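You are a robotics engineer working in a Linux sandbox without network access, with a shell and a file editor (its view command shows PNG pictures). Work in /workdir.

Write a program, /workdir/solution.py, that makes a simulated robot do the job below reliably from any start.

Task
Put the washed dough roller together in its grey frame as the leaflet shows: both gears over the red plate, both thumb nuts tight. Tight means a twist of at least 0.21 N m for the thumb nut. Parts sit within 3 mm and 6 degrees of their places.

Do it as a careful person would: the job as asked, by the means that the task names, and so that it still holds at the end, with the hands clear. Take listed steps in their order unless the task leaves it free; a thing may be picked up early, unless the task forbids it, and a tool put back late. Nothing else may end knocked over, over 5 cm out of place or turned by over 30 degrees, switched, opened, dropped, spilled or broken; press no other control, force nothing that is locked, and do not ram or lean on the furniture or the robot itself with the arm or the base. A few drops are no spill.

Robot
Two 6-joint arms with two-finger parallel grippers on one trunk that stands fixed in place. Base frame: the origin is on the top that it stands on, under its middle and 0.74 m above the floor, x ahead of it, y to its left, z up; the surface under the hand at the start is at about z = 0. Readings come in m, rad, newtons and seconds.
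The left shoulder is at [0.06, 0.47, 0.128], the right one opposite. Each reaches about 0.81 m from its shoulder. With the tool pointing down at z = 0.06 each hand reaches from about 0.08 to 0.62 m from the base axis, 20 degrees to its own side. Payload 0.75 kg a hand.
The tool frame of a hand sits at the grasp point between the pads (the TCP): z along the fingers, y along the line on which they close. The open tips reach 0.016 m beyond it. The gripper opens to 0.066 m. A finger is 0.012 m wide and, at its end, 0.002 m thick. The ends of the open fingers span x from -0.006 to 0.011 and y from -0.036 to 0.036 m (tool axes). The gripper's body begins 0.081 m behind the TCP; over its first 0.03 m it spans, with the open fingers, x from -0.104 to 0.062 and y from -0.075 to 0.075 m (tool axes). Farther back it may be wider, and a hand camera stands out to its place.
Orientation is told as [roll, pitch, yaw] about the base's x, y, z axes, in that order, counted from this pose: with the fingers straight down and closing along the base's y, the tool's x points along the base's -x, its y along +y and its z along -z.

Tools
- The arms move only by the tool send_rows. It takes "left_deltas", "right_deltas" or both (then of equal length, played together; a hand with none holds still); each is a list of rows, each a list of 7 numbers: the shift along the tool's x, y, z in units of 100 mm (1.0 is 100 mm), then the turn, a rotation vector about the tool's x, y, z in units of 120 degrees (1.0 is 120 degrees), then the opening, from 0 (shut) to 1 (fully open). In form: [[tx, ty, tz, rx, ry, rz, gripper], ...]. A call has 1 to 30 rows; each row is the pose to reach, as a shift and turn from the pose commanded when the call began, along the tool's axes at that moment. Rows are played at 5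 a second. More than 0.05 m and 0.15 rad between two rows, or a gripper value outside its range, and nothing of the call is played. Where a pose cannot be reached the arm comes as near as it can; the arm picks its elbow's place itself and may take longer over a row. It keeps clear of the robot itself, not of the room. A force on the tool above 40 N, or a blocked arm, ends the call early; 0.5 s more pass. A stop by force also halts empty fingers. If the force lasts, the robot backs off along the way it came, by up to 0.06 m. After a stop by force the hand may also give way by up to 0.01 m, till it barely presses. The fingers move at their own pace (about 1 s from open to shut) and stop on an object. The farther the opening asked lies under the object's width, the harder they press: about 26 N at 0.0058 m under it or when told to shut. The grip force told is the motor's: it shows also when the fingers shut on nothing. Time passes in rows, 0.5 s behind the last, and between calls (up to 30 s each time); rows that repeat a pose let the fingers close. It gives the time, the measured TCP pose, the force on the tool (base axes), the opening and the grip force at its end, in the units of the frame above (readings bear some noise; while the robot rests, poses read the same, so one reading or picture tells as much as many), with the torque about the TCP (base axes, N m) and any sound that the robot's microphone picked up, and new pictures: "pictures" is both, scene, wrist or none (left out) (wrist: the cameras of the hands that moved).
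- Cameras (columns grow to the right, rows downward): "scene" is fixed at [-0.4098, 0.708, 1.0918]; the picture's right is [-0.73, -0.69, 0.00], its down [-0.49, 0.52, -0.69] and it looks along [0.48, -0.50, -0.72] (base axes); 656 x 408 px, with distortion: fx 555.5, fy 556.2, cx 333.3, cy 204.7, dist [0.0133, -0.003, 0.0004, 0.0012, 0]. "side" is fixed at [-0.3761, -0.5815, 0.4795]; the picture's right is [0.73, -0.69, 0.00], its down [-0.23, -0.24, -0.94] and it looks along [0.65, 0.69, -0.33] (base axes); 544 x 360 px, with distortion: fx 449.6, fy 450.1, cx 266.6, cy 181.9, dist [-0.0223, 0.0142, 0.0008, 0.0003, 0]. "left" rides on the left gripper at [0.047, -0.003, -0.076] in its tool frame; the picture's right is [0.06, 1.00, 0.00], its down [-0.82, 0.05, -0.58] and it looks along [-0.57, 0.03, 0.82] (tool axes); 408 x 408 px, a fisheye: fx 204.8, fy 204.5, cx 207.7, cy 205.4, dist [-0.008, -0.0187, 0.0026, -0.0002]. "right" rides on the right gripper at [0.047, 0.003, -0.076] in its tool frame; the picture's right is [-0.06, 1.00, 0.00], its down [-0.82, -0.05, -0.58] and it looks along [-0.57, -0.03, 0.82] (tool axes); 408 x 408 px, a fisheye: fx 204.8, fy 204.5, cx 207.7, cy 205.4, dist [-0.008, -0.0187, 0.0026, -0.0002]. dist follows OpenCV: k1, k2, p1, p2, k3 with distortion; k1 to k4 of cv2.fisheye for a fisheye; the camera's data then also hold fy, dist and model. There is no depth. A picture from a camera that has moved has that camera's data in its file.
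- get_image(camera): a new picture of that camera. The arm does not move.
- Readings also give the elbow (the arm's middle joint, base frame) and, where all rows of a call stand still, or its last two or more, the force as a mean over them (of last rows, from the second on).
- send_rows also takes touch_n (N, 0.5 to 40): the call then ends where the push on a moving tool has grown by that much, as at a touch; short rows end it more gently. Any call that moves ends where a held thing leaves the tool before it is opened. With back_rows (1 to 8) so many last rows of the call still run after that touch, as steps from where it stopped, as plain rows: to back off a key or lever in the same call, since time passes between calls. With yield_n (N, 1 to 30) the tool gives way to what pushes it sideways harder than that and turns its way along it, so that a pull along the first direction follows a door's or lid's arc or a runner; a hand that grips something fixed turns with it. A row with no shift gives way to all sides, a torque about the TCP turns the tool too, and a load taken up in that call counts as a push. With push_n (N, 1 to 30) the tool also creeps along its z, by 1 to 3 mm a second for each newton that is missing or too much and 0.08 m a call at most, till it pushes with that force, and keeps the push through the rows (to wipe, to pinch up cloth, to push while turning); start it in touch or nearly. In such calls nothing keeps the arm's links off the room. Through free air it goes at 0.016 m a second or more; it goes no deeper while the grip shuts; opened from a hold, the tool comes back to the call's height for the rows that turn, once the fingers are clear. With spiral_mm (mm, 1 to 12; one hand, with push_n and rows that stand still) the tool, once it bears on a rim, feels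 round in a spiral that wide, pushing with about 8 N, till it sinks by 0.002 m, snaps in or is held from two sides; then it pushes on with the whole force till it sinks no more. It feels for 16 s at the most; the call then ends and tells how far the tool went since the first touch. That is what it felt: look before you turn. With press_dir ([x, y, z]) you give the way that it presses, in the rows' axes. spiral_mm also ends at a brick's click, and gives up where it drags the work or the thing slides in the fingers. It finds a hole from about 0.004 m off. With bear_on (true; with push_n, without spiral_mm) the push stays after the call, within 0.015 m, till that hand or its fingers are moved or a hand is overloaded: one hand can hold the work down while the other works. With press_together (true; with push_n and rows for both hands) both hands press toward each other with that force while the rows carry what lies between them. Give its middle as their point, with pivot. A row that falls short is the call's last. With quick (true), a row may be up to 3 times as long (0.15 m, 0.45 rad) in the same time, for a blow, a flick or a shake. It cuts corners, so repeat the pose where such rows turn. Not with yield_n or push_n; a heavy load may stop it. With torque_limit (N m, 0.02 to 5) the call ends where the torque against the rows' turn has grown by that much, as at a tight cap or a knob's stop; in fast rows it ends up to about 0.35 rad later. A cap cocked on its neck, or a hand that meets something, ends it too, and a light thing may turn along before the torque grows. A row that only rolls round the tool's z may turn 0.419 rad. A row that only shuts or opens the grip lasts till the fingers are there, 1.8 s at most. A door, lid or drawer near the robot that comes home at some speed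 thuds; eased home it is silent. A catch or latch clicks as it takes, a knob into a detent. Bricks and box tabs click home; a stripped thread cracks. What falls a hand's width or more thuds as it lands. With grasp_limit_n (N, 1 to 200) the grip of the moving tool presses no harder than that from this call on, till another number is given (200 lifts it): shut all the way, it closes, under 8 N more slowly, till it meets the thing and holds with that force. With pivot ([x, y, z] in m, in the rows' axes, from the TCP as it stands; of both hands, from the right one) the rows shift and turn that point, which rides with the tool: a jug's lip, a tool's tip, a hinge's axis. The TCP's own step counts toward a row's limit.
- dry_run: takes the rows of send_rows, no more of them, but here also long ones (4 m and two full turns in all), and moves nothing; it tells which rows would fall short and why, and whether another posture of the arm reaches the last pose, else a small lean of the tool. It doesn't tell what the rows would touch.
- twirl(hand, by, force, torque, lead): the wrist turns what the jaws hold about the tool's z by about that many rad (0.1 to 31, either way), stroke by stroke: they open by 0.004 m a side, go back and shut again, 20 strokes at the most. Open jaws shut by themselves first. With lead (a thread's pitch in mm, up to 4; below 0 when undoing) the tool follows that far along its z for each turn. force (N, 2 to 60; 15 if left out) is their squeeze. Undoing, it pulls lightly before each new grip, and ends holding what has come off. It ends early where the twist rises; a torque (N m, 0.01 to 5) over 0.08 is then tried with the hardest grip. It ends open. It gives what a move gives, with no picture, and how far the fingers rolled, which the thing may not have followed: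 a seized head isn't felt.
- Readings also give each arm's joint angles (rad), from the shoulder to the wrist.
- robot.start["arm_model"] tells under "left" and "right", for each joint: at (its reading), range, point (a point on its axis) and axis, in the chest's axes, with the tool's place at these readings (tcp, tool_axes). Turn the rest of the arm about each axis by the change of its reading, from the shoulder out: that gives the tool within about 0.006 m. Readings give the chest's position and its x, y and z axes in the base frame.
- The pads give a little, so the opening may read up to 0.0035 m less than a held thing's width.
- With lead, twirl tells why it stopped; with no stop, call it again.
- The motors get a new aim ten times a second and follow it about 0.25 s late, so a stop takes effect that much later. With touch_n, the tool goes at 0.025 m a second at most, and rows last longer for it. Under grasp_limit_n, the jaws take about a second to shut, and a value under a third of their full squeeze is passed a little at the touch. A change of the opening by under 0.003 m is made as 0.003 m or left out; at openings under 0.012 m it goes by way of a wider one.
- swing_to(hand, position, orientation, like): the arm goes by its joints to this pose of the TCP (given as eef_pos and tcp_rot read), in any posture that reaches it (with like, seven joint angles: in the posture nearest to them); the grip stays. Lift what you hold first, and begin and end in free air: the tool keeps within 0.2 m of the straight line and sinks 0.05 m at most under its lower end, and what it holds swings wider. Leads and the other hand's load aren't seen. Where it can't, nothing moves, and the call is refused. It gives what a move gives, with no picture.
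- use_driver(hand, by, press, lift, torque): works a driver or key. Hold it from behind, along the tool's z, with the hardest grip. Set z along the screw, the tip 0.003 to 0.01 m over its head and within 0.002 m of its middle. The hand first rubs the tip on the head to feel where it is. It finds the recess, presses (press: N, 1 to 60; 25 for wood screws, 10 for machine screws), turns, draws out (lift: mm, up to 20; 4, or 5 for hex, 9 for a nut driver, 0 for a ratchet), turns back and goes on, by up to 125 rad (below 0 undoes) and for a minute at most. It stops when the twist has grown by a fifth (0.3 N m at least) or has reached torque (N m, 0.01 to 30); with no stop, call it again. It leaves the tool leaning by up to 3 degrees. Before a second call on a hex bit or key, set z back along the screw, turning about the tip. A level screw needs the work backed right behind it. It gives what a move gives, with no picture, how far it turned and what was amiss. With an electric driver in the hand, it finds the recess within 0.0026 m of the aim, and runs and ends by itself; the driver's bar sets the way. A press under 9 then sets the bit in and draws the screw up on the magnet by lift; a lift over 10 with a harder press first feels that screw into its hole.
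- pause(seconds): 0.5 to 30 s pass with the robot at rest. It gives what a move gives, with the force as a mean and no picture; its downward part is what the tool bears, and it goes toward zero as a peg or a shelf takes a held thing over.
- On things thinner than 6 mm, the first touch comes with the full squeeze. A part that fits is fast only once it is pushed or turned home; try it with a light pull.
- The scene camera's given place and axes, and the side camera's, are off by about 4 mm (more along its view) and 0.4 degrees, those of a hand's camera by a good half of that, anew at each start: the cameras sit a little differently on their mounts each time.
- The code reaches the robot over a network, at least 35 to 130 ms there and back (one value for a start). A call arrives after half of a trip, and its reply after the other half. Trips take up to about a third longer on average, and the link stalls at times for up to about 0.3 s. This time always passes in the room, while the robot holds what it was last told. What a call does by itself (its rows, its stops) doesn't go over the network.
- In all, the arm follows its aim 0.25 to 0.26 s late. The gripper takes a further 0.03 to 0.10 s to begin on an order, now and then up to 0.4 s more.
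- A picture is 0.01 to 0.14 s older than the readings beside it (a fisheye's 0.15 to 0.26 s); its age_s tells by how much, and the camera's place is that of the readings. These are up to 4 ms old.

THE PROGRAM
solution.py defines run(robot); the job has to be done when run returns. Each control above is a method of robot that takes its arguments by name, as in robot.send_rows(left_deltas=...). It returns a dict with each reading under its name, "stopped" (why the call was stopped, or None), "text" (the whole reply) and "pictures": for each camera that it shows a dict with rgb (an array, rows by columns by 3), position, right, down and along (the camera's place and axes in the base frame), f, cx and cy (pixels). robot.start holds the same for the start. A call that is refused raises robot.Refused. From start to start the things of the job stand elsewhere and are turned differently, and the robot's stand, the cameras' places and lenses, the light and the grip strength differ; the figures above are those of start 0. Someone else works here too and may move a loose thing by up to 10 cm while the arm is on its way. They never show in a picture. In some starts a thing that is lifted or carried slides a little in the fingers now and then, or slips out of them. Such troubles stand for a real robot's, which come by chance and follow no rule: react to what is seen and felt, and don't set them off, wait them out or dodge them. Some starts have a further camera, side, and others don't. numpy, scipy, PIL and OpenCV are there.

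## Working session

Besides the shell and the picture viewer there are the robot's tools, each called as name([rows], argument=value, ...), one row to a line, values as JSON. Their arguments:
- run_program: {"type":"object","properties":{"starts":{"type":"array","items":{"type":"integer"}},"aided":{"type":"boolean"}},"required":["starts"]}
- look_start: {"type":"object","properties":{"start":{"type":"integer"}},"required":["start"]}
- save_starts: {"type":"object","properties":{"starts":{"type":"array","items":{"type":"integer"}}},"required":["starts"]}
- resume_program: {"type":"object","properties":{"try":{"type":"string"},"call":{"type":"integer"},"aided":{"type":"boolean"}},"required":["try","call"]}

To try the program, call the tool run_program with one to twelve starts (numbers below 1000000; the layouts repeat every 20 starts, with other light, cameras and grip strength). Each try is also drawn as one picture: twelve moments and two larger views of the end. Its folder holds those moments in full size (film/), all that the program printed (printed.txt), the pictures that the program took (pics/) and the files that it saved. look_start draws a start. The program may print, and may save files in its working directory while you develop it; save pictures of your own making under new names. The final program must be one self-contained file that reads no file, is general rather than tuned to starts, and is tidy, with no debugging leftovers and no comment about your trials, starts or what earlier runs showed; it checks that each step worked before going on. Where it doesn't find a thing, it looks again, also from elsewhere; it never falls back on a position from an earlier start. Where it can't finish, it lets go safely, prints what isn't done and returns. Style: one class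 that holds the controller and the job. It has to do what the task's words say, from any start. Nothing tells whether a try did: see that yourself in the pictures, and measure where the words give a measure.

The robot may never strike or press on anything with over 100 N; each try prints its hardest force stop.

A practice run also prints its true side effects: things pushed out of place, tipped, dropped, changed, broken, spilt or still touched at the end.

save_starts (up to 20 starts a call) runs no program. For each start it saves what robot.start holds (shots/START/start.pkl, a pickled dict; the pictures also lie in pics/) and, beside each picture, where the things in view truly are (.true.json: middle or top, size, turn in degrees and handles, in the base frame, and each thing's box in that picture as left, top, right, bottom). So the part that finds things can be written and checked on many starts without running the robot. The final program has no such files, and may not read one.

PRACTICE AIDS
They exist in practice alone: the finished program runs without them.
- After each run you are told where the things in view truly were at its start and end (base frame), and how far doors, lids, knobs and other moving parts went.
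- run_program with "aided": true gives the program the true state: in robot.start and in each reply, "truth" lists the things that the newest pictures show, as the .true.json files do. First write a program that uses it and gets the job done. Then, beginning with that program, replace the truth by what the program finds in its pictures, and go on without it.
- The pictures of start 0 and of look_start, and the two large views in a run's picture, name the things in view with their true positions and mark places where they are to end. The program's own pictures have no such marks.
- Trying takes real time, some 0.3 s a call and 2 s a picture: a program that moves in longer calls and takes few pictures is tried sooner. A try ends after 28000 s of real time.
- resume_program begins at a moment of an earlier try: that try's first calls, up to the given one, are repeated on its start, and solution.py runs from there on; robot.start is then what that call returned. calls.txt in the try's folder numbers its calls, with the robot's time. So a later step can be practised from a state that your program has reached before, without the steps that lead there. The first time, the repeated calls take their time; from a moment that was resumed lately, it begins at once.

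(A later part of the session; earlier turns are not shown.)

View /workdir/v/a.png

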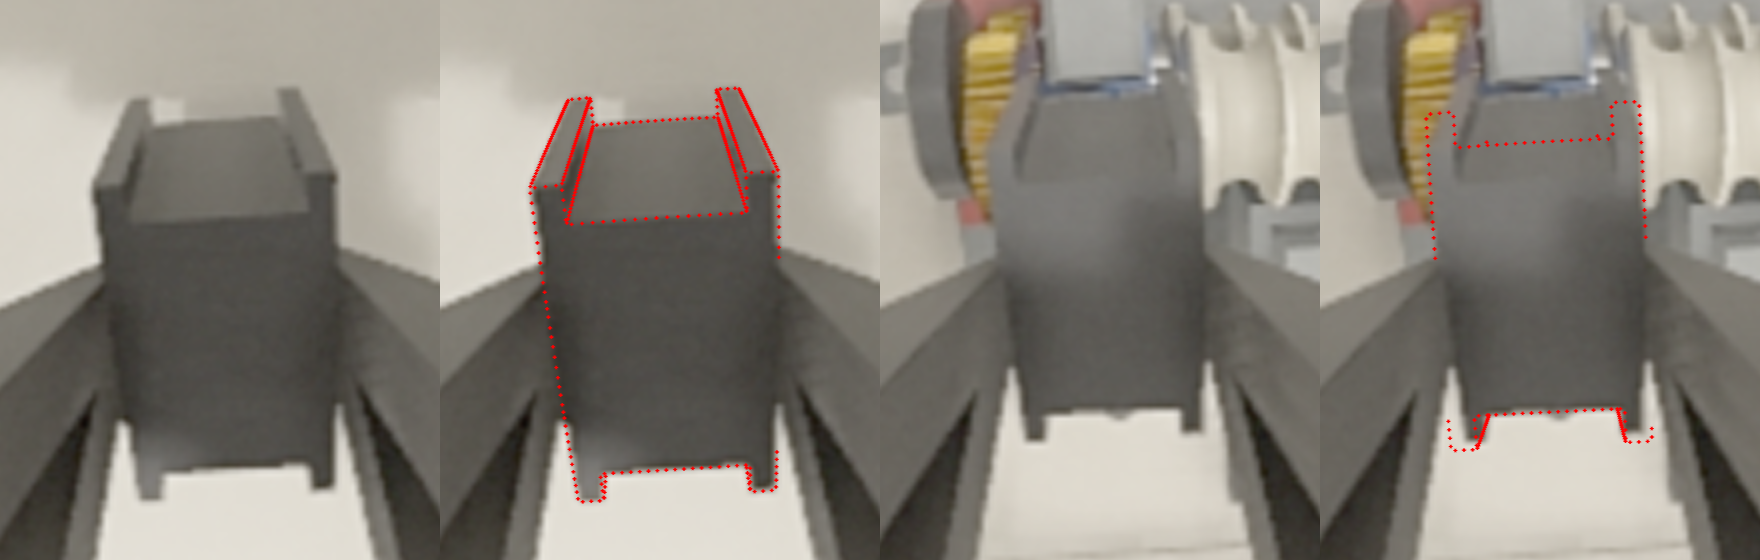

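```bash
cd /workdir && wc -l src/* && cat build.py && cat src/a_geometry.py src/b_models.py
```

```text
  248 src/a_geometry.py
  202 src/b_models.py
  295 src/c_vision.py
  108 src/d_arms.py
  329 src/e_job.py
  116 src/f_track.py
  105 src/g_plan.py
  354 src/h_act.py
 1757 total
"""python build.py dev [state.pkl [hook]] | final"""
import sys,glob,re,os
src=''.join(open(f).read() for f in sorted(glob.glob('/workdir/src/[a-z]_*.py')))
if sys.argv[1]=='dev':
    src+=open('/workdir/dev/devtail.py').read()
    if len(sys.argv)>2: src+=f'RESUME = {os.path.abspath(glob.glob(sys.argv[2])[0])!r}\n'
    if len(sys.argv)>3: src+='HOOK = True\n'
else:
    src=''.join(l for l in src.splitlines(True) if not l.rstrip().endswith('#D'))
compile(src,'solution.py','exec'); open('/workdir/solution.py','w').write(src); print(len(src.splitlines()),'lines')
"""Puts the dough roller together as its leaflet shows.

Things are found by their colour and measured by laying their edge models over the pictures.
The fixed frame serves as the gauge that calibrates both arms. Every part is measured in the
hand before it is set in, and again in its place after it has been let go.
Poses are 4 x 4 matrices in the base frame; model sizes are written in millimetres.
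"""
import itertools
from contextlib import suppress
from types import SimpleNamespace as Bunch

import cv2
import numpy as np
from scipy.spatial import ConvexHull
from scipy.spatial.transform import Rotation

cv2.setNumThreads(1)

MM, DEG = 1e-3, np.pi / 180
X, Y, Z = np.eye(3)
TOOL_DOWN = np.diag([-1.0, 1.0, -1.0, 1.0])


# ---------------------------------------------------------------- poses

def rigid(position=(0, 0, 0), rotvec=(0, 0, 0)):
    pose = np.eye(4)
    pose[:3, :3] = cv2.Rodrigues(np.array(rotvec, float))[0]
    pose[:3, 3] = position
    return pose


def turn(axis, angle):
    return rigid(rotvec=np.multiply(axis, angle))


def from_axes(axes, position):
    u, _, v = np.linalg.svd(np.transpose(axes))
    pose = rigid(position)
    pose[:3, :3] = u @ v
    return pose


def inverse(pose):
    back = np.eye(4)
    back[:3, :3] = pose[:3, :3].T
    back[:3, 3] = -pose[:3, 3] @ pose[:3, :3]
    return back


def apply(pose, points):
    return points @ pose[:3, :3].T + pose[:3, 3]


def twist(pose):
    """Shift and rotation vector of a pose."""
    return np.r_[pose[:3, 3], Rotation.from_matrix(pose[:3, :3]).as_rotvec()]


def about(centre, motion):
    """The motion, given in the axes of the pose `centre`, as a motion in the base frame."""
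    return centre @ motion @ inverse(centre)


def raised(pose, height):
    return rigid(Z * height) @ pose


def between(start, end, share):
    """The pose that lies a share of the way from one pose to another."""
    step = twist(inverse(start) @ end) * share
    return start @ rigid(step[:3], step[3:])


def norm(vectors):
    return np.sqrt(np.sum(np.square(vectors), -1))


def unit(vectors):
    return vectors / (norm(vectors)[..., None] + 1e-12)


def angle_of(pose):
    return np.arccos(np.clip((np.trace(pose[:3, :3]) - 1) / 2, -1, 1))


# ---------------------------------------------------------------- arm kinematics
# Joints: waist, shoulder, elbow, forearm roll, wrist pitch, wrist roll.

def chain(arm, q):
    """Tool pose, and a point on each joint's axis with that axis."""
    waist = turn(Z, q[0])
    fore = waist @ turn(Y, q[1] + q[2])
    wrist = fore @ turn(Z, q[3])
    tool = wrist @ turn(Y, q[4]) @ turn(Z, q[5])
    lean = q[1] + arm.crank
    elbow = arm.shoulder + arm.lengths[0] * (np.sin(lean) * waist[:3, 0] + np.cos(lean) * Z)
    centre = elbow + arm.lengths[1] * fore[:3, 2]
    tool[:3, 3] = centre + arm.lengths[2] * tool[:3, 2]
    points = np.array([arm.shoulder, arm.shoulder, elbow, centre, centre, centre])
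    axes = np.array([Z, waist[:3, 1], waist[:3, 1], fore[:3, 2], wrist[:3, 1], tool[:3, 2]])
    return tool, points, axes


def forward(arm, q):
    return chain(arm, q)[0]


def jacobian(arm, q, point):
    _, points, axes = chain(arm, q)
    return np.vstack([np.cross(axes, point - points).T, axes.T])


def wrist_offset(arm, tool):
    return tool[:3, 3] - arm.lengths[2] * tool[:3, 2] - arm.shoulder


def solve_joints(arm, tool, roll_near=0.0):
    """Elbow-up joints for a tool pose; a pose out of reach gives a straight elbow."""
    upper, fore, _ = arm.lengths
    reach = wrist_offset(arm, tool)
    bend = np.arccos(np.clip((reach @ reach - upper ** 2 - fore ** 2) / (2 * upper * fore), -1, 1))
    waist = np.arctan2(reach[1], reach[0])
    lean = (np.arctan2(norm(reach[:2]), reach[2])
            - np.arctan2(fore * np.sin(bend), upper + fore * np.cos(bend)))
    rest = (turn(Z, waist) @ turn(Y, lean + bend))[:3, :3].T @ tool[:3, :3]
    roll = np.arctan2(rest[2, 1], -rest[2, 0])
    roll += 2 * np.pi * np.round((roll_near - roll) / (2 * np.pi))
    return np.array([waist, lean - arm.crank, bend + arm.crank, np.arctan2(rest[1, 2], rest[0, 2]),
                     np.arccos(np.clip(rest[2, 2], -1, 1)), roll])


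def gravity_load(arm, q, payload=0.0):
    """Relative moment of the arm's weight, and of a payload in its hand, about each joint."""
    tool, points, axes = chain(arm, q)
    load = np.zeros(6)
    hand = tool[:3, 3] - 0.1 * tool[:3, 2]
    for place, mass, joints in ((points[2], 0.5, 2), (points[4], 0.5, 4), (hand, 1.0, 6),
                                (tool[:3, 3], payload, 6)):
        lever = place - points[:joints]
        load[:joints] += mass * (axes[:joints, 1] * lever[:, 0] - axes[:joints, 0] * lever[:, 1])
    return load


# ---------------------------------------------------------------- edge models

def box(x0, x1, y0, y1, z0, z1):
    return np.array(list(itertools.product((x0, x1), (y0, y1), (z0, z1))), float)


def ring(radius, z, x=0.0, y=0.0):
    angles = np.linspace(0, 2 * np.pi, 25)
    return np.c_[x + radius * np.cos(angles), y + radius * np.sin(angles), np.full(25, z)]


def cylinder(radius, z0, z1, x=0.0, y=0.0):
    return np.vstack([ring(radius, z0, x, y)[1:], ring(radius, z1, x, y)[1:]])


def disc(radius, x0, x1):
    """A cylinder along x."""
    return cylinder(radius, x0, x1)[:, [2, 0, 1]]


def solid(pieces):
    """A union of convex pieces, each given by its corners."""
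    hulls = [ConvexHull(np.asarray(piece) * MM) for piece in pieces]
    planes = [h.equations[np.unique(np.round(h.equations * 1e5).astype(int), True, axis=0)[1]]
              for h in hulls]
    corners = np.vstack([h.points for h in hulls])
    low, high = corners.min(0), corners.max(0)
    return Bunch(hulls=hulls, planes=np.vstack(planes), corners=corners, centre=(low + high) / 2,
                 half=(high - low) / 2, radius=norm(high - low) / 2,
                 first=np.cumsum([0] + [len(p) for p in planes[:-1]]))


def distance(shape, points):
    """How far at least each point lies outside the shape; below zero inside it."""
    heights = points @ shape.planes[:, :3].T + shape.planes[:, 3]
    return np.maximum.reduceat(heights, shape.first, axis=1).min(1)


def clearance(points, things, far=0.03):
    """Least distance of the points from the (shape, pose) things, counted up to `far`."""
    least = far
    middle = points.mean(0)
    radius = norm(points - middle).max()
    for shape, pose in things:
        if norm(apply(pose, shape.centre) - middle) < radius + shape.radius + least:
            local = (points - pose[:3, 3]) @ pose[:3, :3]
            local = local[(np.abs(local - shape.centre) < shape.half + max(least, 0)).all(1)]
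            if len(local):
                least = min(least, distance(shape, local).min())
    return least


def hides(shape, eye, points, grow=-0.06 * MM):
    """Which of the sight lines from the eye to the points pass through the shape."""
    gap = (grow - shape.planes[:, :3] @ eye - shape.planes[:, 3]).astype(np.float32)
    rate = ((points - eye) @ shape.planes[:, :3].T).astype(np.float32)
    rate[np.abs(rate) < 1e-9] = 1e-9
    crossing = gap / rate
    enter = np.maximum.reduceat(np.where(rate < 0, crossing, 0), shape.first, axis=1)
    leave = np.minimum.reduceat(np.where(rate > 0, crossing, 1), shape.first, axis=1)
    return (np.maximum(enter, 0) < np.minimum(leave, 1)).any(1)


def edge_model(pieces, lines=(), step=1.0):
    """A solid with sample points along its creases, its outline edges and any drawn lines."""
    shape = solid(pieces)
    edges = []
    for hull in shape.hulls:
        normal = hull.equations[:, :3]
        for a, neighbours in enumerate(hull.neighbors):
            for k, b in enumerate(neighbours):
                if a < b and normal[a] @ normal[b] < 0.9995:
                    edges.append((*hull.points[np.delete(hull.simplices[a], k)], normal[a], normal[b]))
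    for line in lines:
        edges += [(a * MM, b * MM, Z, -Z) for a, b in zip(line[:-1], line[1:])]
    samples = []
    for start, end, left, right in edges:
        count = max(1, round(norm(end - start) / (step * MM)))
        samples += [(start + (end - start) * (k + 0.5) / count, unit(end - start), left, right)
                    for k in range(count)]
    points, along, left, right = np.transpose(samples, (1, 0, 2))
    across = np.cross(along, left)
    filled = sum(6 * (distance(shape, points + 0.05 * MM * (np.cos(a) * left + np.sin(a) * across)) < 0)
                 for a in (np.arange(60) + 0.37) * 6 * DEG)
    bend = (left * right).sum(1)
    keep = np.where(bend > 0.93, filled <= 190, (np.abs(filled - 180) > 21) & (filled < 345))
    keep = np.flatnonzero(keep | (bend < -0.999))
    keep = keep[np.unique(np.round(points[keep] * 2e4).astype(int), True, axis=0)[1]]
    keep = np.random.default_rng(0).permutation(keep)
    shape.points, shape.along = points[keep], along[keep]
    shape.left, shape.right, shape.smooth = left[keep], right[keep], bend[keep] > 0.93
    return shape


def surface_points(shape, spacing):
    """Points spread over the faces of a solid."""
    found = []
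    for hull in shape.hulls:
        for corners in hull.points[hull.simplices]:
            n = int(norm(corners - np.roll(corners, 1, 0)).max() / (0.6 * spacing)) + 1
            i, j = np.triu_indices(n + 1)
            found.append(np.c_[i, j - i, n - j] @ corners / n)
    found = np.vstack(found)
    return found[np.unique(np.floor(found / spacing).astype(int), True, axis=0)[1]]


# ---------------------------------------------------------------- the things
# In the frame's axes x runs along the rollers toward the red plate.

def frame_pieces():
    pieces = [box(-85, 115, -75, 75, 0, 8), box(79, 112.5, -50, 50, 8, 12.5),
              box(115, 138, -12.4, 12.4, 0, 3), box(-108, -85, -12.4, 12.4, 0, 3)]
    post = np.vstack([box(57, 73, 15.5, 36, 8, 124), box(59, 71, 17.5, 36, 124, 128)])
    key = np.vstack([box(-20, 20, 43, 63, 45.6, 53.6), box(-18, 18, 45, 61, 53.6, 58.3)])
    for side in (1, -1):
        pieces += [post * [side, 1, 1], post * [side, -1, 1],
                   box(57, 73, -15.5, 15.5, 8, 30) * [side, 1, 1],
                   cylinder(3.8, 128, 156, 65 * side, 27 * side),
                   box(-25.7, 25.7, 37.2, 68.7, 8, 45.6) * [1, side, 1], key * [1, side, 1]]
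    return pieces


def block_pieces(height, groove_above, groove_below):
    angles = np.linspace(0, np.pi / 2, 5)
    arc = 6.5 * np.c_[np.sin(angles), np.cos(angles)]
    half = [box(-11.5, 11.5, 6.5, 15, 0, height), box(8.5, 11.5, 15, 19, 0, height),
            box(-11.5, -8.5, 15, 19, 0, height)]
    half += [np.array([(x, y, z) for x in (-11.5, 11.5) for y, depth in arc[k:k + 2]
                       for z in (depth * groove_below, height - depth * groove_above)]) for k in range(4)]
    return half + [piece * [1, -1, 1] for piece in half]


def roller_pieces(handwheel, ribs=True):
    pieces = [disc(6, -82, 101 if handwheel else 94), disc(9.3, -53, 53), disc(21, 83.5, 93.3),
              disc(14 if ribs else 20.1, -48.6, 48.6)]
    if ribs:
        pieces += [disc(20.1, 15.33 * k - 1.15, 15.33 * k + 1.15) for k in range(-2, 3)]
        pieces += [disc(20.1, 44.7, 48.6), disc(20.1, -48.6, -44.7)]
    return pieces + [disc(27.5, 101, 111)] * handwheel


def chute_pieces():
    return [box(-46, 46, -28, 28, 15, 18), box(42.5, 46, -28, 28, 18, 34),
            box(-46, -42.5, -28, 28, 18, 34), box(-24.5, 24.5, -14.3, 14.3, 0, 15)]


def bridge_pieces():
    return [box(53, 77, -38, 38, 0, 12), box(-77, -53, -38, 38, 0, 12), box(-53, 53, -14, 14, 0, 12)]


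def leaflet_model():
    """The leaning board with its printed grid; y runs away from the reader."""
    def on_board(points):
        return apply(turn(X, 62 * DEG), np.array(points, float))

    lines = [[(-202, up, 0.1), (202, up, 0.1)] for up in (8, 95, 183, 270)]
    lines += [[(across, 95, 0.1), (across, 270, 0.1)] for across in (-101, 0, 101)]
    return edge_model([on_board(box(-210, 210, 0, 300, -1, 0))], map(on_board, lines), step=5)


FRAME = edge_model(frame_pieces(), step=2)
RED_PLATE = np.array([96, 0, 12.5]) * MM
LEAFLET = leaflet_model()
LEAFLET_STAND = solid([np.vstack([box(-210, 210, -10, 185, 0, 0), box(-210, 210, 135, 145, 267, 267)])])
WALL = solid([box(-900, 900, 195, 400, 0, 900)])
HANDWHEEL = solid([disc(27.5, 101, 111)])
REST = solid([box(-75, 75, -80, 80, 0, 12), box(55, 75, -80, 80, 0, 39), box(-75, -55, -80, 80, 0, 39)])
ROBOT_FEET = solid([cylinder(50, 0, 700), cylinder(105, 0, 30, 60, 470), cylinder(105, 0, 30, 60, -470),
                    cylinder(70, 0, 190, 60, 470), cylinder(70, 0, 190, 60, -470)])


# ---------------------------------------------------------------- the hand, in the tool's axes

FULL_OPENING = 0.066
PINCH = np.array([2.5, 0, 15.4]) * MM
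FINGER_PIECES = [np.vstack([box(-1.6, 8, 0, 3, 15, 15.4), box(-13, 14.5, 3.3, 22, -20, -20),
                            box(-25, 21, 5.5, 27, -45, -45)]),
                 box(-29, 29.5, 6.5, 29, -62, -41), box(-21, 20, 7.5, 28, -74, -60)]
FINGERS = {side: solid([piece * [1, side, 1] for piece in FINGER_PIECES]) for side in (1, -1)}
FINGER_POINTS = surface_points(FINGERS[1], 4.5 * MM)
RAIL = solid([box(-22, 19, -75, 75, -100, -73)])
PALM_POINTS = np.vstack([
    surface_points(RAIL, 6 * MM),
    surface_points(solid([box(-33, 28, -30, 30, -130, -84), box(-102, -48, -21, 21, -150, -90),
                          box(38, 55, -9, 9, -95, -72)]), 7 * MM),
    surface_points(solid([box(-35, 35, -35, 35, -235, -130)]), 20 * MM)])


def hand_points(opening):
    finger = FINGER_POINTS + Y * opening / 2
    return np.vstack([finger, finger * [1, -1, 1], PALM_POINTS])


def finger_lines(opening):
    """Points and directions of the finger edges that the hand camera sees against the room."""
    corners = np.array([(7.96, 0, 15.4), (-0.9, -0.15, 14.9), (-23.1, 6.1, -45.6),
                        (7.95, 3.56, 15.6), (14.2, 22.2, -19.9)]) * MM + Y * opening / 2
    points, along = [], []
    for a, b, count in ((0, 1, 8), (1, 2, 30), (3, 4, 25)):
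        for side in (1, -1):
            start, end = corners[[a, b]] * [1, side, 1]
            points += list(start + np.linspace(0.1, 0.92, count)[:, None] * (end - start))
            along += [unit(end - start)] * count
    return np.array(points), np.array(along)


# ---------------------------------------------------------------- the parts and the steps

TILTS = range(-40, 41, 10)
ALL_ROUND = range(-180, 180, 10)
ON_SIDE, ON_END, OVERTURNED = turn(X, np.pi / 2), turn(Y, np.pi / 2), turn(X, np.pi)


def pinches(point, yaws, width, tilts, beyond=0.0, pinch=PINCH, cost=0.0, seats=True):
    """Grasps with the fingertips at or beyond a point of a part, leaning about the closing line."""
    grasps = []
    for yaw, tilt in itertools.product(yaws, tilts):
        corner = 0 if beyond else 4.5 * abs(np.sin(tilt * DEG))
        tool = (rigid((point + Z * corner) * MM, Z * yaw * DEG) @ TOOL_DOWN @ turn(Y, tilt * DEG)
                @ rigid(Z * beyond * MM - pinch))
        grasps.append(Bunch(tool=tool, width=width * MM, cost=cost, seats=seats))
    return grasps


def make_kind(name, colour, pieces, grasps, seats, entry, lines=(), lies=(), **more):
    """A kind of part.

    `entry` is the height over its seat at which it first has to fit. `alike` are the motions that
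    leave it as it is, `rests` the ways it lies on the table, upright first, and `laid` the way in
    which it is laid out. `patch` is the piece of it that shows its colour.
    """
    kind = Bunch(name=name, colour=colour, shape=edge_model(pieces, lines), grasps=grasps,
                 seats=[rigid(np.multiply(seat, MM)) for seat in seats], entry=entry * MM, hover=(entry + 22) * MM,
                 alike=[np.eye(4), turn(Z, np.pi)], yaw_step=10, upright=np.eye(4), laid=np.eye(4), drops=[0.0],
                 mass=0.03, gloss=0.3, pitch=None, handwheel=None, lean_cost=0.0)
    kind.body = kind.patch = kind.shape
    vars(kind).update(more)
    kind.skin = surface_points(kind.body, 7 * MM)
    kind.rests = [raised(pose, -apply(pose, kind.shape.corners)[:, 2].min()) for pose in (kind.upright, *lies)]
    return kind


def block_kind(name, colour, height, grooves, seat, tips, **more):
    middle = (0, 0, height / 2)
    grasps = pinches((0, 0, tips), [90], 23, TILTS) + pinches(middle, [90], 23, ALL_ROUND, 2, cost=5)
    for tilt in ALL_ROUND:
        # A finger has to lie across a flange: along the channel between the flanges it would wedge.
        for x in [0] if 40 <= abs(tilt) <= 140 else [10, -10]:
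            grasps += pinches((x, 0, height / 2), [0], 38, [tilt], 2, cost=12, seats=False)
    alike, lies = [np.eye(4), turn(Z, np.pi)], [ON_END, ON_SIDE]
    if grooves[0] == grooves[1]:
        alike += [raised(OVERTURNED @ pose, height * MM) for pose in alike]
    else:
        lies.append(OVERTURNED)
    return make_kind(name, colour, block_pieces(height, *grooves), grasps, [(65, 0, seat), (-65, 0, seat)],
                     128 - seat, lies=lies, alike=alike, **more)


def roller_kind(name, handwheel, seat, balance, slope):
    return make_kind(
        name, 'brass', roller_pieces(handwheel), pinches((balance, 0, 0), [0, 180], 40, range(-30, 31, 10), 8),
        [(0.6, 0, seat)], 6, hover=(152 - seat) * MM, handwheel=handwheel, mass=0.25, gloss=0.8,
        alike=[turn(X, lean * DEG) for lean in (0, -8, 8, -16, 16, -25, 25)], lean_cost=0.5, yaw_step=6,
        upright=turn(Y, -slope * DEG), laid=rigid(Z * 36 * MM),
        body=solid(roller_pieces(handwheel, ribs=False)), patch=solid([disc(21, 83.5, 93.3)]))


def chute_kind():
    grasps = [grasp for y in (0, -10, 10)
              for grasp in pinches((44.25, y, 22), [90, -90], 3.5, TILTS, cost=(y / 8) ** 2)]
    grasps += pinches((0, 0, 16.5), [0], 56, ALL_ROUND, 6, cost=8, seats=False)
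    return make_kind('dough chute', 'green', chute_pieces(), grasps, [(0, 53, 45.6), (0, -53, 45.6)], 12.7,
                     lies=[OVERTURNED])


def bridge_kind():
    grasps = pinches((0, 0, 4), [0], 28, TILTS) + pinches((0, 0, 6), [0], 28, ALL_ROUND, 2, cost=8, seats=False)
    return make_kind('bridge bar', 'black', bridge_pieces(), grasps, [(0, 0, 128)], 28, lies=[ON_END, OVERTURNED],
                     lines=[ring(4.5, z, 65 * side, 27 * side) for side in (1, -1) for z in (-0.05, 12.05)])


def nut_kind():
    grasps = [grasp for tilt in (0, 2, -2, 4, -4, 6, -6)
              for grasp in pinches((0, 0, 4), [0], 28, [tilt], pinch=PINCH * Z, cost=abs(tilt))]
    grasps += pinches((0, 0, 10.5), [0], 28, ALL_ROUND, 4, seats=False)
    return make_kind('thumb nut', 'brass', [cylinder(15, 5.5, 16), cylinder(9, 0, 5.5)], grasps,
                     [(65, 27, 140), (-65, -27, 140)], 16, lines=[ring(4.2, 16.05), ring(4.2, -0.05)],
                     lies=[ON_END, OVERTURNED], alike=[turn(Z, yaw * DEG) for yaw in range(0, 360, 30)],
                     pitch=1.25 * MM)


STEPS = [block_kind('lower bearing block', 'brass', 18, (1, 0), 30, 6, drops=np.arange(0, 0.041, 0.004)),
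         roller_kind('handwheel roller', True, 47.5, 15.3, 2.8),
         block_kind('middle bearing block', 'blue', 41, (1, 1), 48, 26),
         roller_kind('plain roller', False, 88.5, 7.7, 0.4),
         block_kind('upper bearing block', 'black', 38, (0, 1), 89, 25),
         chute_kind(), bridge_kind(), nut_kind()]


def headings(kind, rest, step):
    """The poses of a part that rests in some way, turned about the vertical as far as they differ."""
    def repeats(yaw):
        return any(angle_of(inverse(rest @ alike) @ turn(Z, yaw * DEG) @ rest) < DEG for alike in kind.alike)

    span = step if repeats(30) else 180 if repeats(180) else 360
    return [turn(Z, yaw * DEG) @ rest for yaw in range(0, span, step)]
```

```bash
cd /workdir && cat src/c_vision.py
```

```text
# ---------------------------------------------------------------- pictures

LYING_SLACK = (8 * MM, 8 * MM, 2.5 * MM, 0.6 * DEG, 0.6 * DEG, 10 * DEG)


def project(view, points):
    """Pixels of points in the base frame."""
    p = (points - view.pose[:3, 3]) @ view.pose[:3, :3]
    k = view.dist
    if view.fisheye:
        off_axis = np.hypot(p[:, 0], p[:, 1]) + 1e-12
        angle = np.arctan2(off_axis, p[:, 2])
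        a2 = np.minimum(angle, 1.5) ** 2
        flat = p[:, :2] * (angle * (1 + a2 * (k[0] + a2 * (k[1] + a2 * (k[2] + a2 * k[3]))))
                           / off_axis)[:, None]
    else:
        a, b = np.clip(p[:, :2] / np.maximum(p[:, 2:], 1e-3), -1.5, 1.5).T
        r2 = a * a + b * b
        gain = 1 + r2 * (k[0] + r2 * (k[1] + r2 * k[4]))
        flat = np.c_[a * gain + 2 * k[2] * a * b + k[3] * (r2 + 2 * a * a),
                     b * gain + 2 * k[3] * a * b + k[2] * (r2 + 2 * b * b)]
    return flat * view.focal + view.centre


def sight_line(view, pixel):
    """Direction in the base frame in which a pixel looks."""
    undistort = cv2.fisheye.undistortPoints if view.fisheye else cv2.undistortPoints
    flat = ((np.asarray(pixel, float) - view.centre) / view.focal).reshape(1, 1, 2)
    return view.pose[:3, :3] @ unit(np.r_[undistort(flat, np.eye(3), view.dist).ravel(), 1])


def at_height(view, pixel, height):
    line = sight_line(view, pixel)
    return view.pose[:3, 3] + line * (height - view.pose[2, 3]) / min(line[2], -1e-3)


def make_view(picture):
    """A picture with its lens, its place and its colour gradients."""
    rgb = np.asarray(picture['rgb'], np.float32)[..., :3]
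    smooth = cv2.GaussianBlur(rgb, (0, 0), 0.5)
    view = Bunch(
        rgb=smooth, fisheye=picture.get('model') == 'fisheye',
        focal=np.array([picture['f'], picture.get('fy', picture['f'])]),
        centre=np.array([picture['cx'], picture['cy']]),
        dist=np.array(picture.get('dist', [0.0] * 5), float),
        pose=from_axes([picture[axis] for axis in ('right', 'down', 'along')], picture['position']),
        dx=cv2.Scharr(smooth, -1, 1, 0) / 32, dy=cv2.Scharr(smooth, -1, 0, 1) / 32,
        light=cv2.GaussianBlur(rgb.mean(2), (0, 0), 3) + 25, edges={}, colours=None, fingers=[])
    view.usable = np.zeros(rgb.shape[:2], bool)
    view.usable[3:-3, 3:-3] = True
    if view.fisheye:
        rows, columns = np.indices(rgb.shape[:2])
        view.usable &= np.hypot(columns - view.centre[0], rows - view.centre[1]) < 1.035 * view.focal[0]
    return view


def lookup(image, pixels):
    columns = np.clip(np.rint(pixels[..., 0]).astype(int), 0, image.shape[1] - 1)
    rows = np.clip(np.rint(pixels[..., 1]).astype(int), 0, image.shape[0] - 1)
    return image[rows, columns]


def in_sight(view, points, hiders=()):
    """Which points lie in the picture, with neither the fingers nor the (shape, pose) hiders before them."""
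    seen = lookup(view.usable, project(view, points))
    for group, grow in ((view.fingers, 0.8 * MM), (hiders, -0.06 * MM)):
        for shape, pose in group:
            back = inverse(pose)
            eye, local = apply(back, view.pose[:3, 3]), apply(back, points)
            near = seen & (norm(np.cross(unit(local - eye), shape.centre - eye)) < shape.radius + MM)
            if near.any():
                seen[near] = ~hides(shape, eye, local[near], grow)
    return seen


def visible_edges(view, shape, pose, hiders=(), most=500):
    """Indices of the edge samples that show in the picture, and the share that nothing else hides."""
    eye = apply(inverse(pose), view.pose[:3, 3])
    sight = unit(eye - shape.points)
    left, right = (sight * shape.left).sum(1) > 0, (sight * shape.right).sum(1) > 0
    facing = np.where(shape.smooth, left != right, left | right)
    index = np.flatnonzero(facing & (np.abs((sight * shape.along).sum(1)) < 0.98))[:3 * most]
    index = index[~hides(shape, eye, shape.points[index])]
    seen = in_sight(view, apply(pose, shape.points[index]), hiders)
    return index[seen][:most], seen.sum() / max(1, len(seen))


def edge_pixels(view, points, along):
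    """Pixels of edge points and the normals of the edges there."""
    pixels, ahead = np.split(project(view, np.vstack([points, points + 1e-4 * along])), 2)
    tangent = unit(ahead - pixels)
    return pixels, np.c_[-tangent[:, 1], tangent[:, 0]]


def find_edges(view, pixels, normals, spread):
    """Offset of the likeliest picture edge along each normal, and the trust in it (0 to 1)."""
    reach = np.ceil(2.5 * spread + 1)
    offsets = np.arange(-reach, reach + 0.1, 0.5, dtype=np.float32)
    (u, v), (nu, nv) = (a.astype(np.float32).T[..., None] for a in (pixels, normals))
    dx, dy = (sum(cv2.remap(image, u + nu * offsets - side * nv, v + nv * offsets + side * nu,
                            cv2.INTER_CUBIC) for side in (-0.9, 0.9)) for image in (view.dx, view.dy))
    across = norm(dx * nu[..., None] + dy * nv[..., None])
    lengthwise = norm(dx * nv[..., None] - dy * nu[..., None])
    strength = np.maximum(across - 0.7 * lengthwise, 0) / (0.042 * lookup(view.light, pixels)[:, None])
    before, here, after = strength[:, :-2], strength[:, 1:-1], strength[:, 2:]
    peak = (here > before) & (here >= after)
    place = np.where(peak, offsets[1:-1] + 0.25 * (before - after)
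                     / np.minimum(before - 2 * here + after, -1e-9), 0)
    weight = (peak * here ** 2 / (here ** 2 + 1) * (1 + 0.25 * np.log1p(here))
              * np.exp(-0.5 * (place / spread) ** 2))
    best = np.arange(len(pixels)), weight.argmax(1)
    return place[best], weight[best] / (weight.sum(1) + 0.25)


def fit_points(view, edges_at, centre, slack, spreads):
    """The motion that lays edges on the picture's edges.

    edges_at(motion) gives the points and directions of the unmoved edges to use. The motion is a
    shift and turn in the axes of the pose `centre`, held back by the six standard deviations `slack`.
    """
    step, result = np.zeros(6), Bunch(motion=np.eye(4), quality=0.0, information=np.zeros((6, 6)))
    stiffness, axes = np.diag(1 / np.square(slack)), centre[:3, :3]
    for count, spread in enumerate(spreads):
        if count % 3 == 0:
            points, along = edges_at(result.motion)
            if len(points) < 15:
                result.quality = 0.0
                break
        moved = apply(result.motion, points)
        pixels, normals = edge_pixels(view, moved, along @ result.motion[:3, :3].T)
        offset, trust = find_edges(view, pixels, normals, spread)
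        nudged = project(view, (moved + 1e-5 * axes.T[:, None]).reshape(-1, 3)).reshape(3, -1, 2)
        slope = ((nudged - pixels) * normals).sum(2).T / 1e-5
        slope = np.c_[slope, np.cross((moved - centre[:3, 3]) @ axes - step[:3], slope)]
        weighted = slope.T * trust * min(0.5, 150 / len(points)) / spread ** 2
        result.information = weighted @ slope
        step += np.linalg.solve(result.information + stiffness, weighted @ offset - stiffness @ step)
        result.motion, result.quality = about(centre, rigid(step[:3], step[3:])), trust.mean()
    return result


def fit(view, shape, pose, slack, hiders=(), centre=None, spreads=(2.5, 2, 1.5, 1.2, 1, 0.8, 0.8)):
    """The pose near the given one in which the shape best matches the picture."""
    shown = []

    def edges_at(motion):
        index, share = visible_edges(view, shape, motion @ pose, hiders)
        shown.append(share)
        return apply(pose, shape.points[index]), shape.along[index] @ pose[:3, :3].T

    if centre is None:
        centre = rigid(apply(pose, shape.centre))
    result = fit_points(view, edges_at, centre, slack, spreads)
    result.pose, result.shown, result.centre = result.motion @ pose, shown[-1], centre
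    return result


def edge_map(view, blur):
    """How much of an edge of each of eight directions lies at or near each pixel."""
    if blur not in view.edges:
        xx, xy, yy = ((a * b).mean(2) / view.light ** 2
                      for a, b in ((view.dx, view.dx), (view.dx, view.dy), (view.dy, view.dy)))
        layers = []
        for angle in np.arange(8) * np.pi / 8:
            c, s = float(np.cos(angle)), float(np.sin(angle))
            across = np.abs(c * c * xx + 2 * c * s * xy + s * s * yy)
            strength = np.maximum(np.sqrt(across) - 1.2 * np.sqrt(np.abs(xx + yy - across)), 0)
            strength = cv2.dilate(strength / (strength + 0.04) * view.usable, np.ones((3, 3)))
            layers.append(cv2.GaussianBlur(strength, (0, 0), blur))
        layers = np.stack(layers, 2)
        view.edges[blur] = layers - 0.6 * layers.mean(2, keepdims=True)
    return view.edges[blur]


def rank(view, shape, poses, hiders=(), reach=0, blur=1.2, alike=False):
    """(score, pose, pixel of the shape's middle) for each pose, best first.

    Each outline may slide by `reach` pixels. With `alike`, all poses show the same edges.
    """
    layers = edge_map(view, blur)
    steps = np.linspace(-reach, reach, min(2 * reach + 1, 13))
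    slides = np.stack(np.meshgrid(steps, steps), 2).reshape(-1, 1, 2)
    if alike:
        index = visible_edges(view, shape, poses[len(poses) // 2], hiders, 160)[0]
    ranking = []
    for pose in poses:
        if not alike:
            index = visible_edges(view, shape, pose, hiders, 120)[0]
        if len(index) < 15:
            continue
        pixels, normals = edge_pixels(view, apply(pose, shape.points[index]),
                                      shape.along[index] @ pose[:3, :3].T)
        layer = np.rint(np.arctan2(normals[:, 1], normals[:, 0]) * 8 / np.pi).astype(int) % 8
        spots = np.clip(np.rint(pixels + slides).astype(int), 0, np.array(layers.shape[1::-1]) - 1)
        scores = layers[spots[..., 1], spots[..., 0], layer].sum(1) / (len(index) + 10)
        middle = project(view, apply(pose, shape.centre)[None])[0] + slides[scores.argmax(), 0]
        ranking.append((scores.max(), pose, middle))
    return sorted(ranking, key=lambda entry: -entry[0])


def slid(view, shape, pose, pixel):
    """The pose, shifted level so that the shape's middle shows at the pixel."""
    middle = apply(pose, shape.centre)
    return rigid(at_height(view, pixel, middle[2]) - middle) @ pose


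def grounded(view, shape, pose):
    """The pose, moved along its sight line until it no longer seems to reach into the table."""
    middle, depth = apply(pose, shape.centre), max(0, -apply(pose, shape.corners)[:, 2].min())
    return slid(view, shape, raised(pose, depth), project(view, middle[None])[0])


def silhouette(view, things):
    """Mask of the pixels that the (shape, pose) things cover."""
    mask = np.zeros(view.usable.shape, np.uint8)
    for shape, pose in things:
        pixels = np.rint(project(view, apply(pose, shape.corners)) * 8).astype(np.int32)
        for piece in np.split(pixels, np.cumsum([len(hull.points) for hull in shape.hulls[:-1]])):
            cv2.fillConvexPoly(mask, cv2.convexHull(piece), 1, shift=3)
    return mask > 0


def widened(mask, pixels):
    return cv2.dilate(mask.astype(np.uint8), np.ones((2 * pixels + 1,) * 2)) > 0


def colour_masks(view):
    """Pixels of each of the parts' colours, judged against the pale table."""
    if view.colours is None:
        sample = view.rgb[::4, ::4][view.usable[::4, ::4]]
        white = np.median(sample[sample.sum(1) >= np.median(sample.sum(1))], 0)
        r, g, b = np.moveaxis((cv2.GaussianBlur(view.rgb, (0, 0), 0.6) + 4) / (white + 4), 2, 0)
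        masks = {'red': (r > 1.7 * g) & (r > 1.6 * b) & (r > 0.25),
                 'green': (g > 1.3 * r) & (g > 1.12 * b) & (g > 0.12),
                 'blue': (b > 1.45 * r) & (b > 1.2 * g) & (b > 0.15),
                 'brass': (g - b > 0.3 * r) & (r > 0.97 * g) & (g - b > 1.5 * (r - g)) & (r > 0.2)}
        masks['black'] = (r + g + b < 1.62) & (r < 1.3 * b + 0.02) & ~np.any(list(masks.values()), 0)
        view.free = view.usable & ~widened(silhouette(view, view.fingers), 2)
        view.colours = {name: mask & view.free for name, mask in masks.items()}
    return view.colours


def blobs(mask):
    """(area, middle pixel) of the patches in a mask, largest first."""
    mask = cv2.morphologyEx(mask.astype(np.uint8), cv2.MORPH_CLOSE, np.ones((3, 3)))
    mask = cv2.morphologyEx(mask, cv2.MORPH_OPEN, np.ones((3, 3)))
    _, _, stats, middles = cv2.connectedComponentsWithStats(mask)
    return sorted(((area, middle) for area, middle in zip(stats[1:, 4], middles[1:]) if area >= 20),
                  key=lambda blob: -blob[0])


def match(view, kind, pose, slack, hiders, centre=None, **options):
    """The fit of a part, scored by its edges and by how well its colours fill their outlines."""
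    result = fit(view, kind.shape, pose, slack, hiders, centre, **options)
    colours = colour_masks(view)
    eye, middle = view.pose[:3, 3], apply(result.pose, kind.patch.centre)
    nearer = [(shape, place) for shape, place in hiders
              if hides(shape, apply(inverse(place), eye), apply(inverse(place), middle)[None])[0]]
    free = view.free & ~silhouette(view, nearer)
    outline = silhouette(view, [(kind.patch, result.pose)]) & free
    rim = widened(outline, 5) & ~widened(silhouette(view, [(kind.shape, result.pose), *hiders]), 1)
    result.filled, spilt = ((colours[kind.colour] & zone).sum() / (outline.sum() + 1) for zone in (outline, rim))
    result.area = outline.sum()
    result.score = result.quality * min(1.0, result.filled + kind.gloss) / (1 + 2 * spilt)
    return result


def wheel_agrees(view, kind, pose):
    """Whether a roller at this pose shows a handwheel exactly if its kind has one."""
    wheel = silhouette(view, [(HANDWHEEL, pose)]) & view.free & ~silhouette(view, [(kind.patch, pose)])
    return wheel.sum() > 30 and (colour_masks(view)['black'][wheel].mean() > 0.45) == kind.handwheel


def refind(view, kind, pose, hiders):
    """The match of a part that should lie within some millimetres of a pose."""
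    reach = int(np.clip(1.5 / norm(pose[:3, 3] - view.pose[:3, 3]), 3, 12))
    centre = rigid(apply(pose, kind.shape.centre))
    poses = [about(centre, turn(Z, yaw * DEG)) @ pose for yaw in (0, -4, 4, -9, 9)]
    guesses = [slid(view, kind.shape, guess, middle) for _, guess, middle in rank(view, kind.shape, poses, hiders, reach)]
    return max((match(view, kind, guess, LYING_SLACK, hiders) for guess in guesses[:3] or [pose]),
               key=lambda found: found.score)


def identify(view, kind, area, pixel, hiders, rests):
    """The best match of a kind of part with a patch of its colour, or None."""
    matches = []
    for rest in rests:
        if 0.25 < area / (silhouette(view, [(kind.patch, slid(view, kind.patch, rest, pixel))]).sum() + 1) < 3:
            poses = [slid(view, kind.patch, pose, pixel) for pose in headings(kind, rest, kind.yaw_step)]
            matches += [match(view, kind, slid(view, kind.shape, pose, middle), LYING_SLACK, hiders) for _, pose, middle
                        in rank(view, kind.shape, poses, hiders, 2 + int(0.25 * area ** 0.5))[:3]]
    matches = [found for found in matches if kind.handwheel is None or wheel_agrees(view, kind, found.pose)]
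    return max(matches, key=lambda found: found.score, default=None)
```

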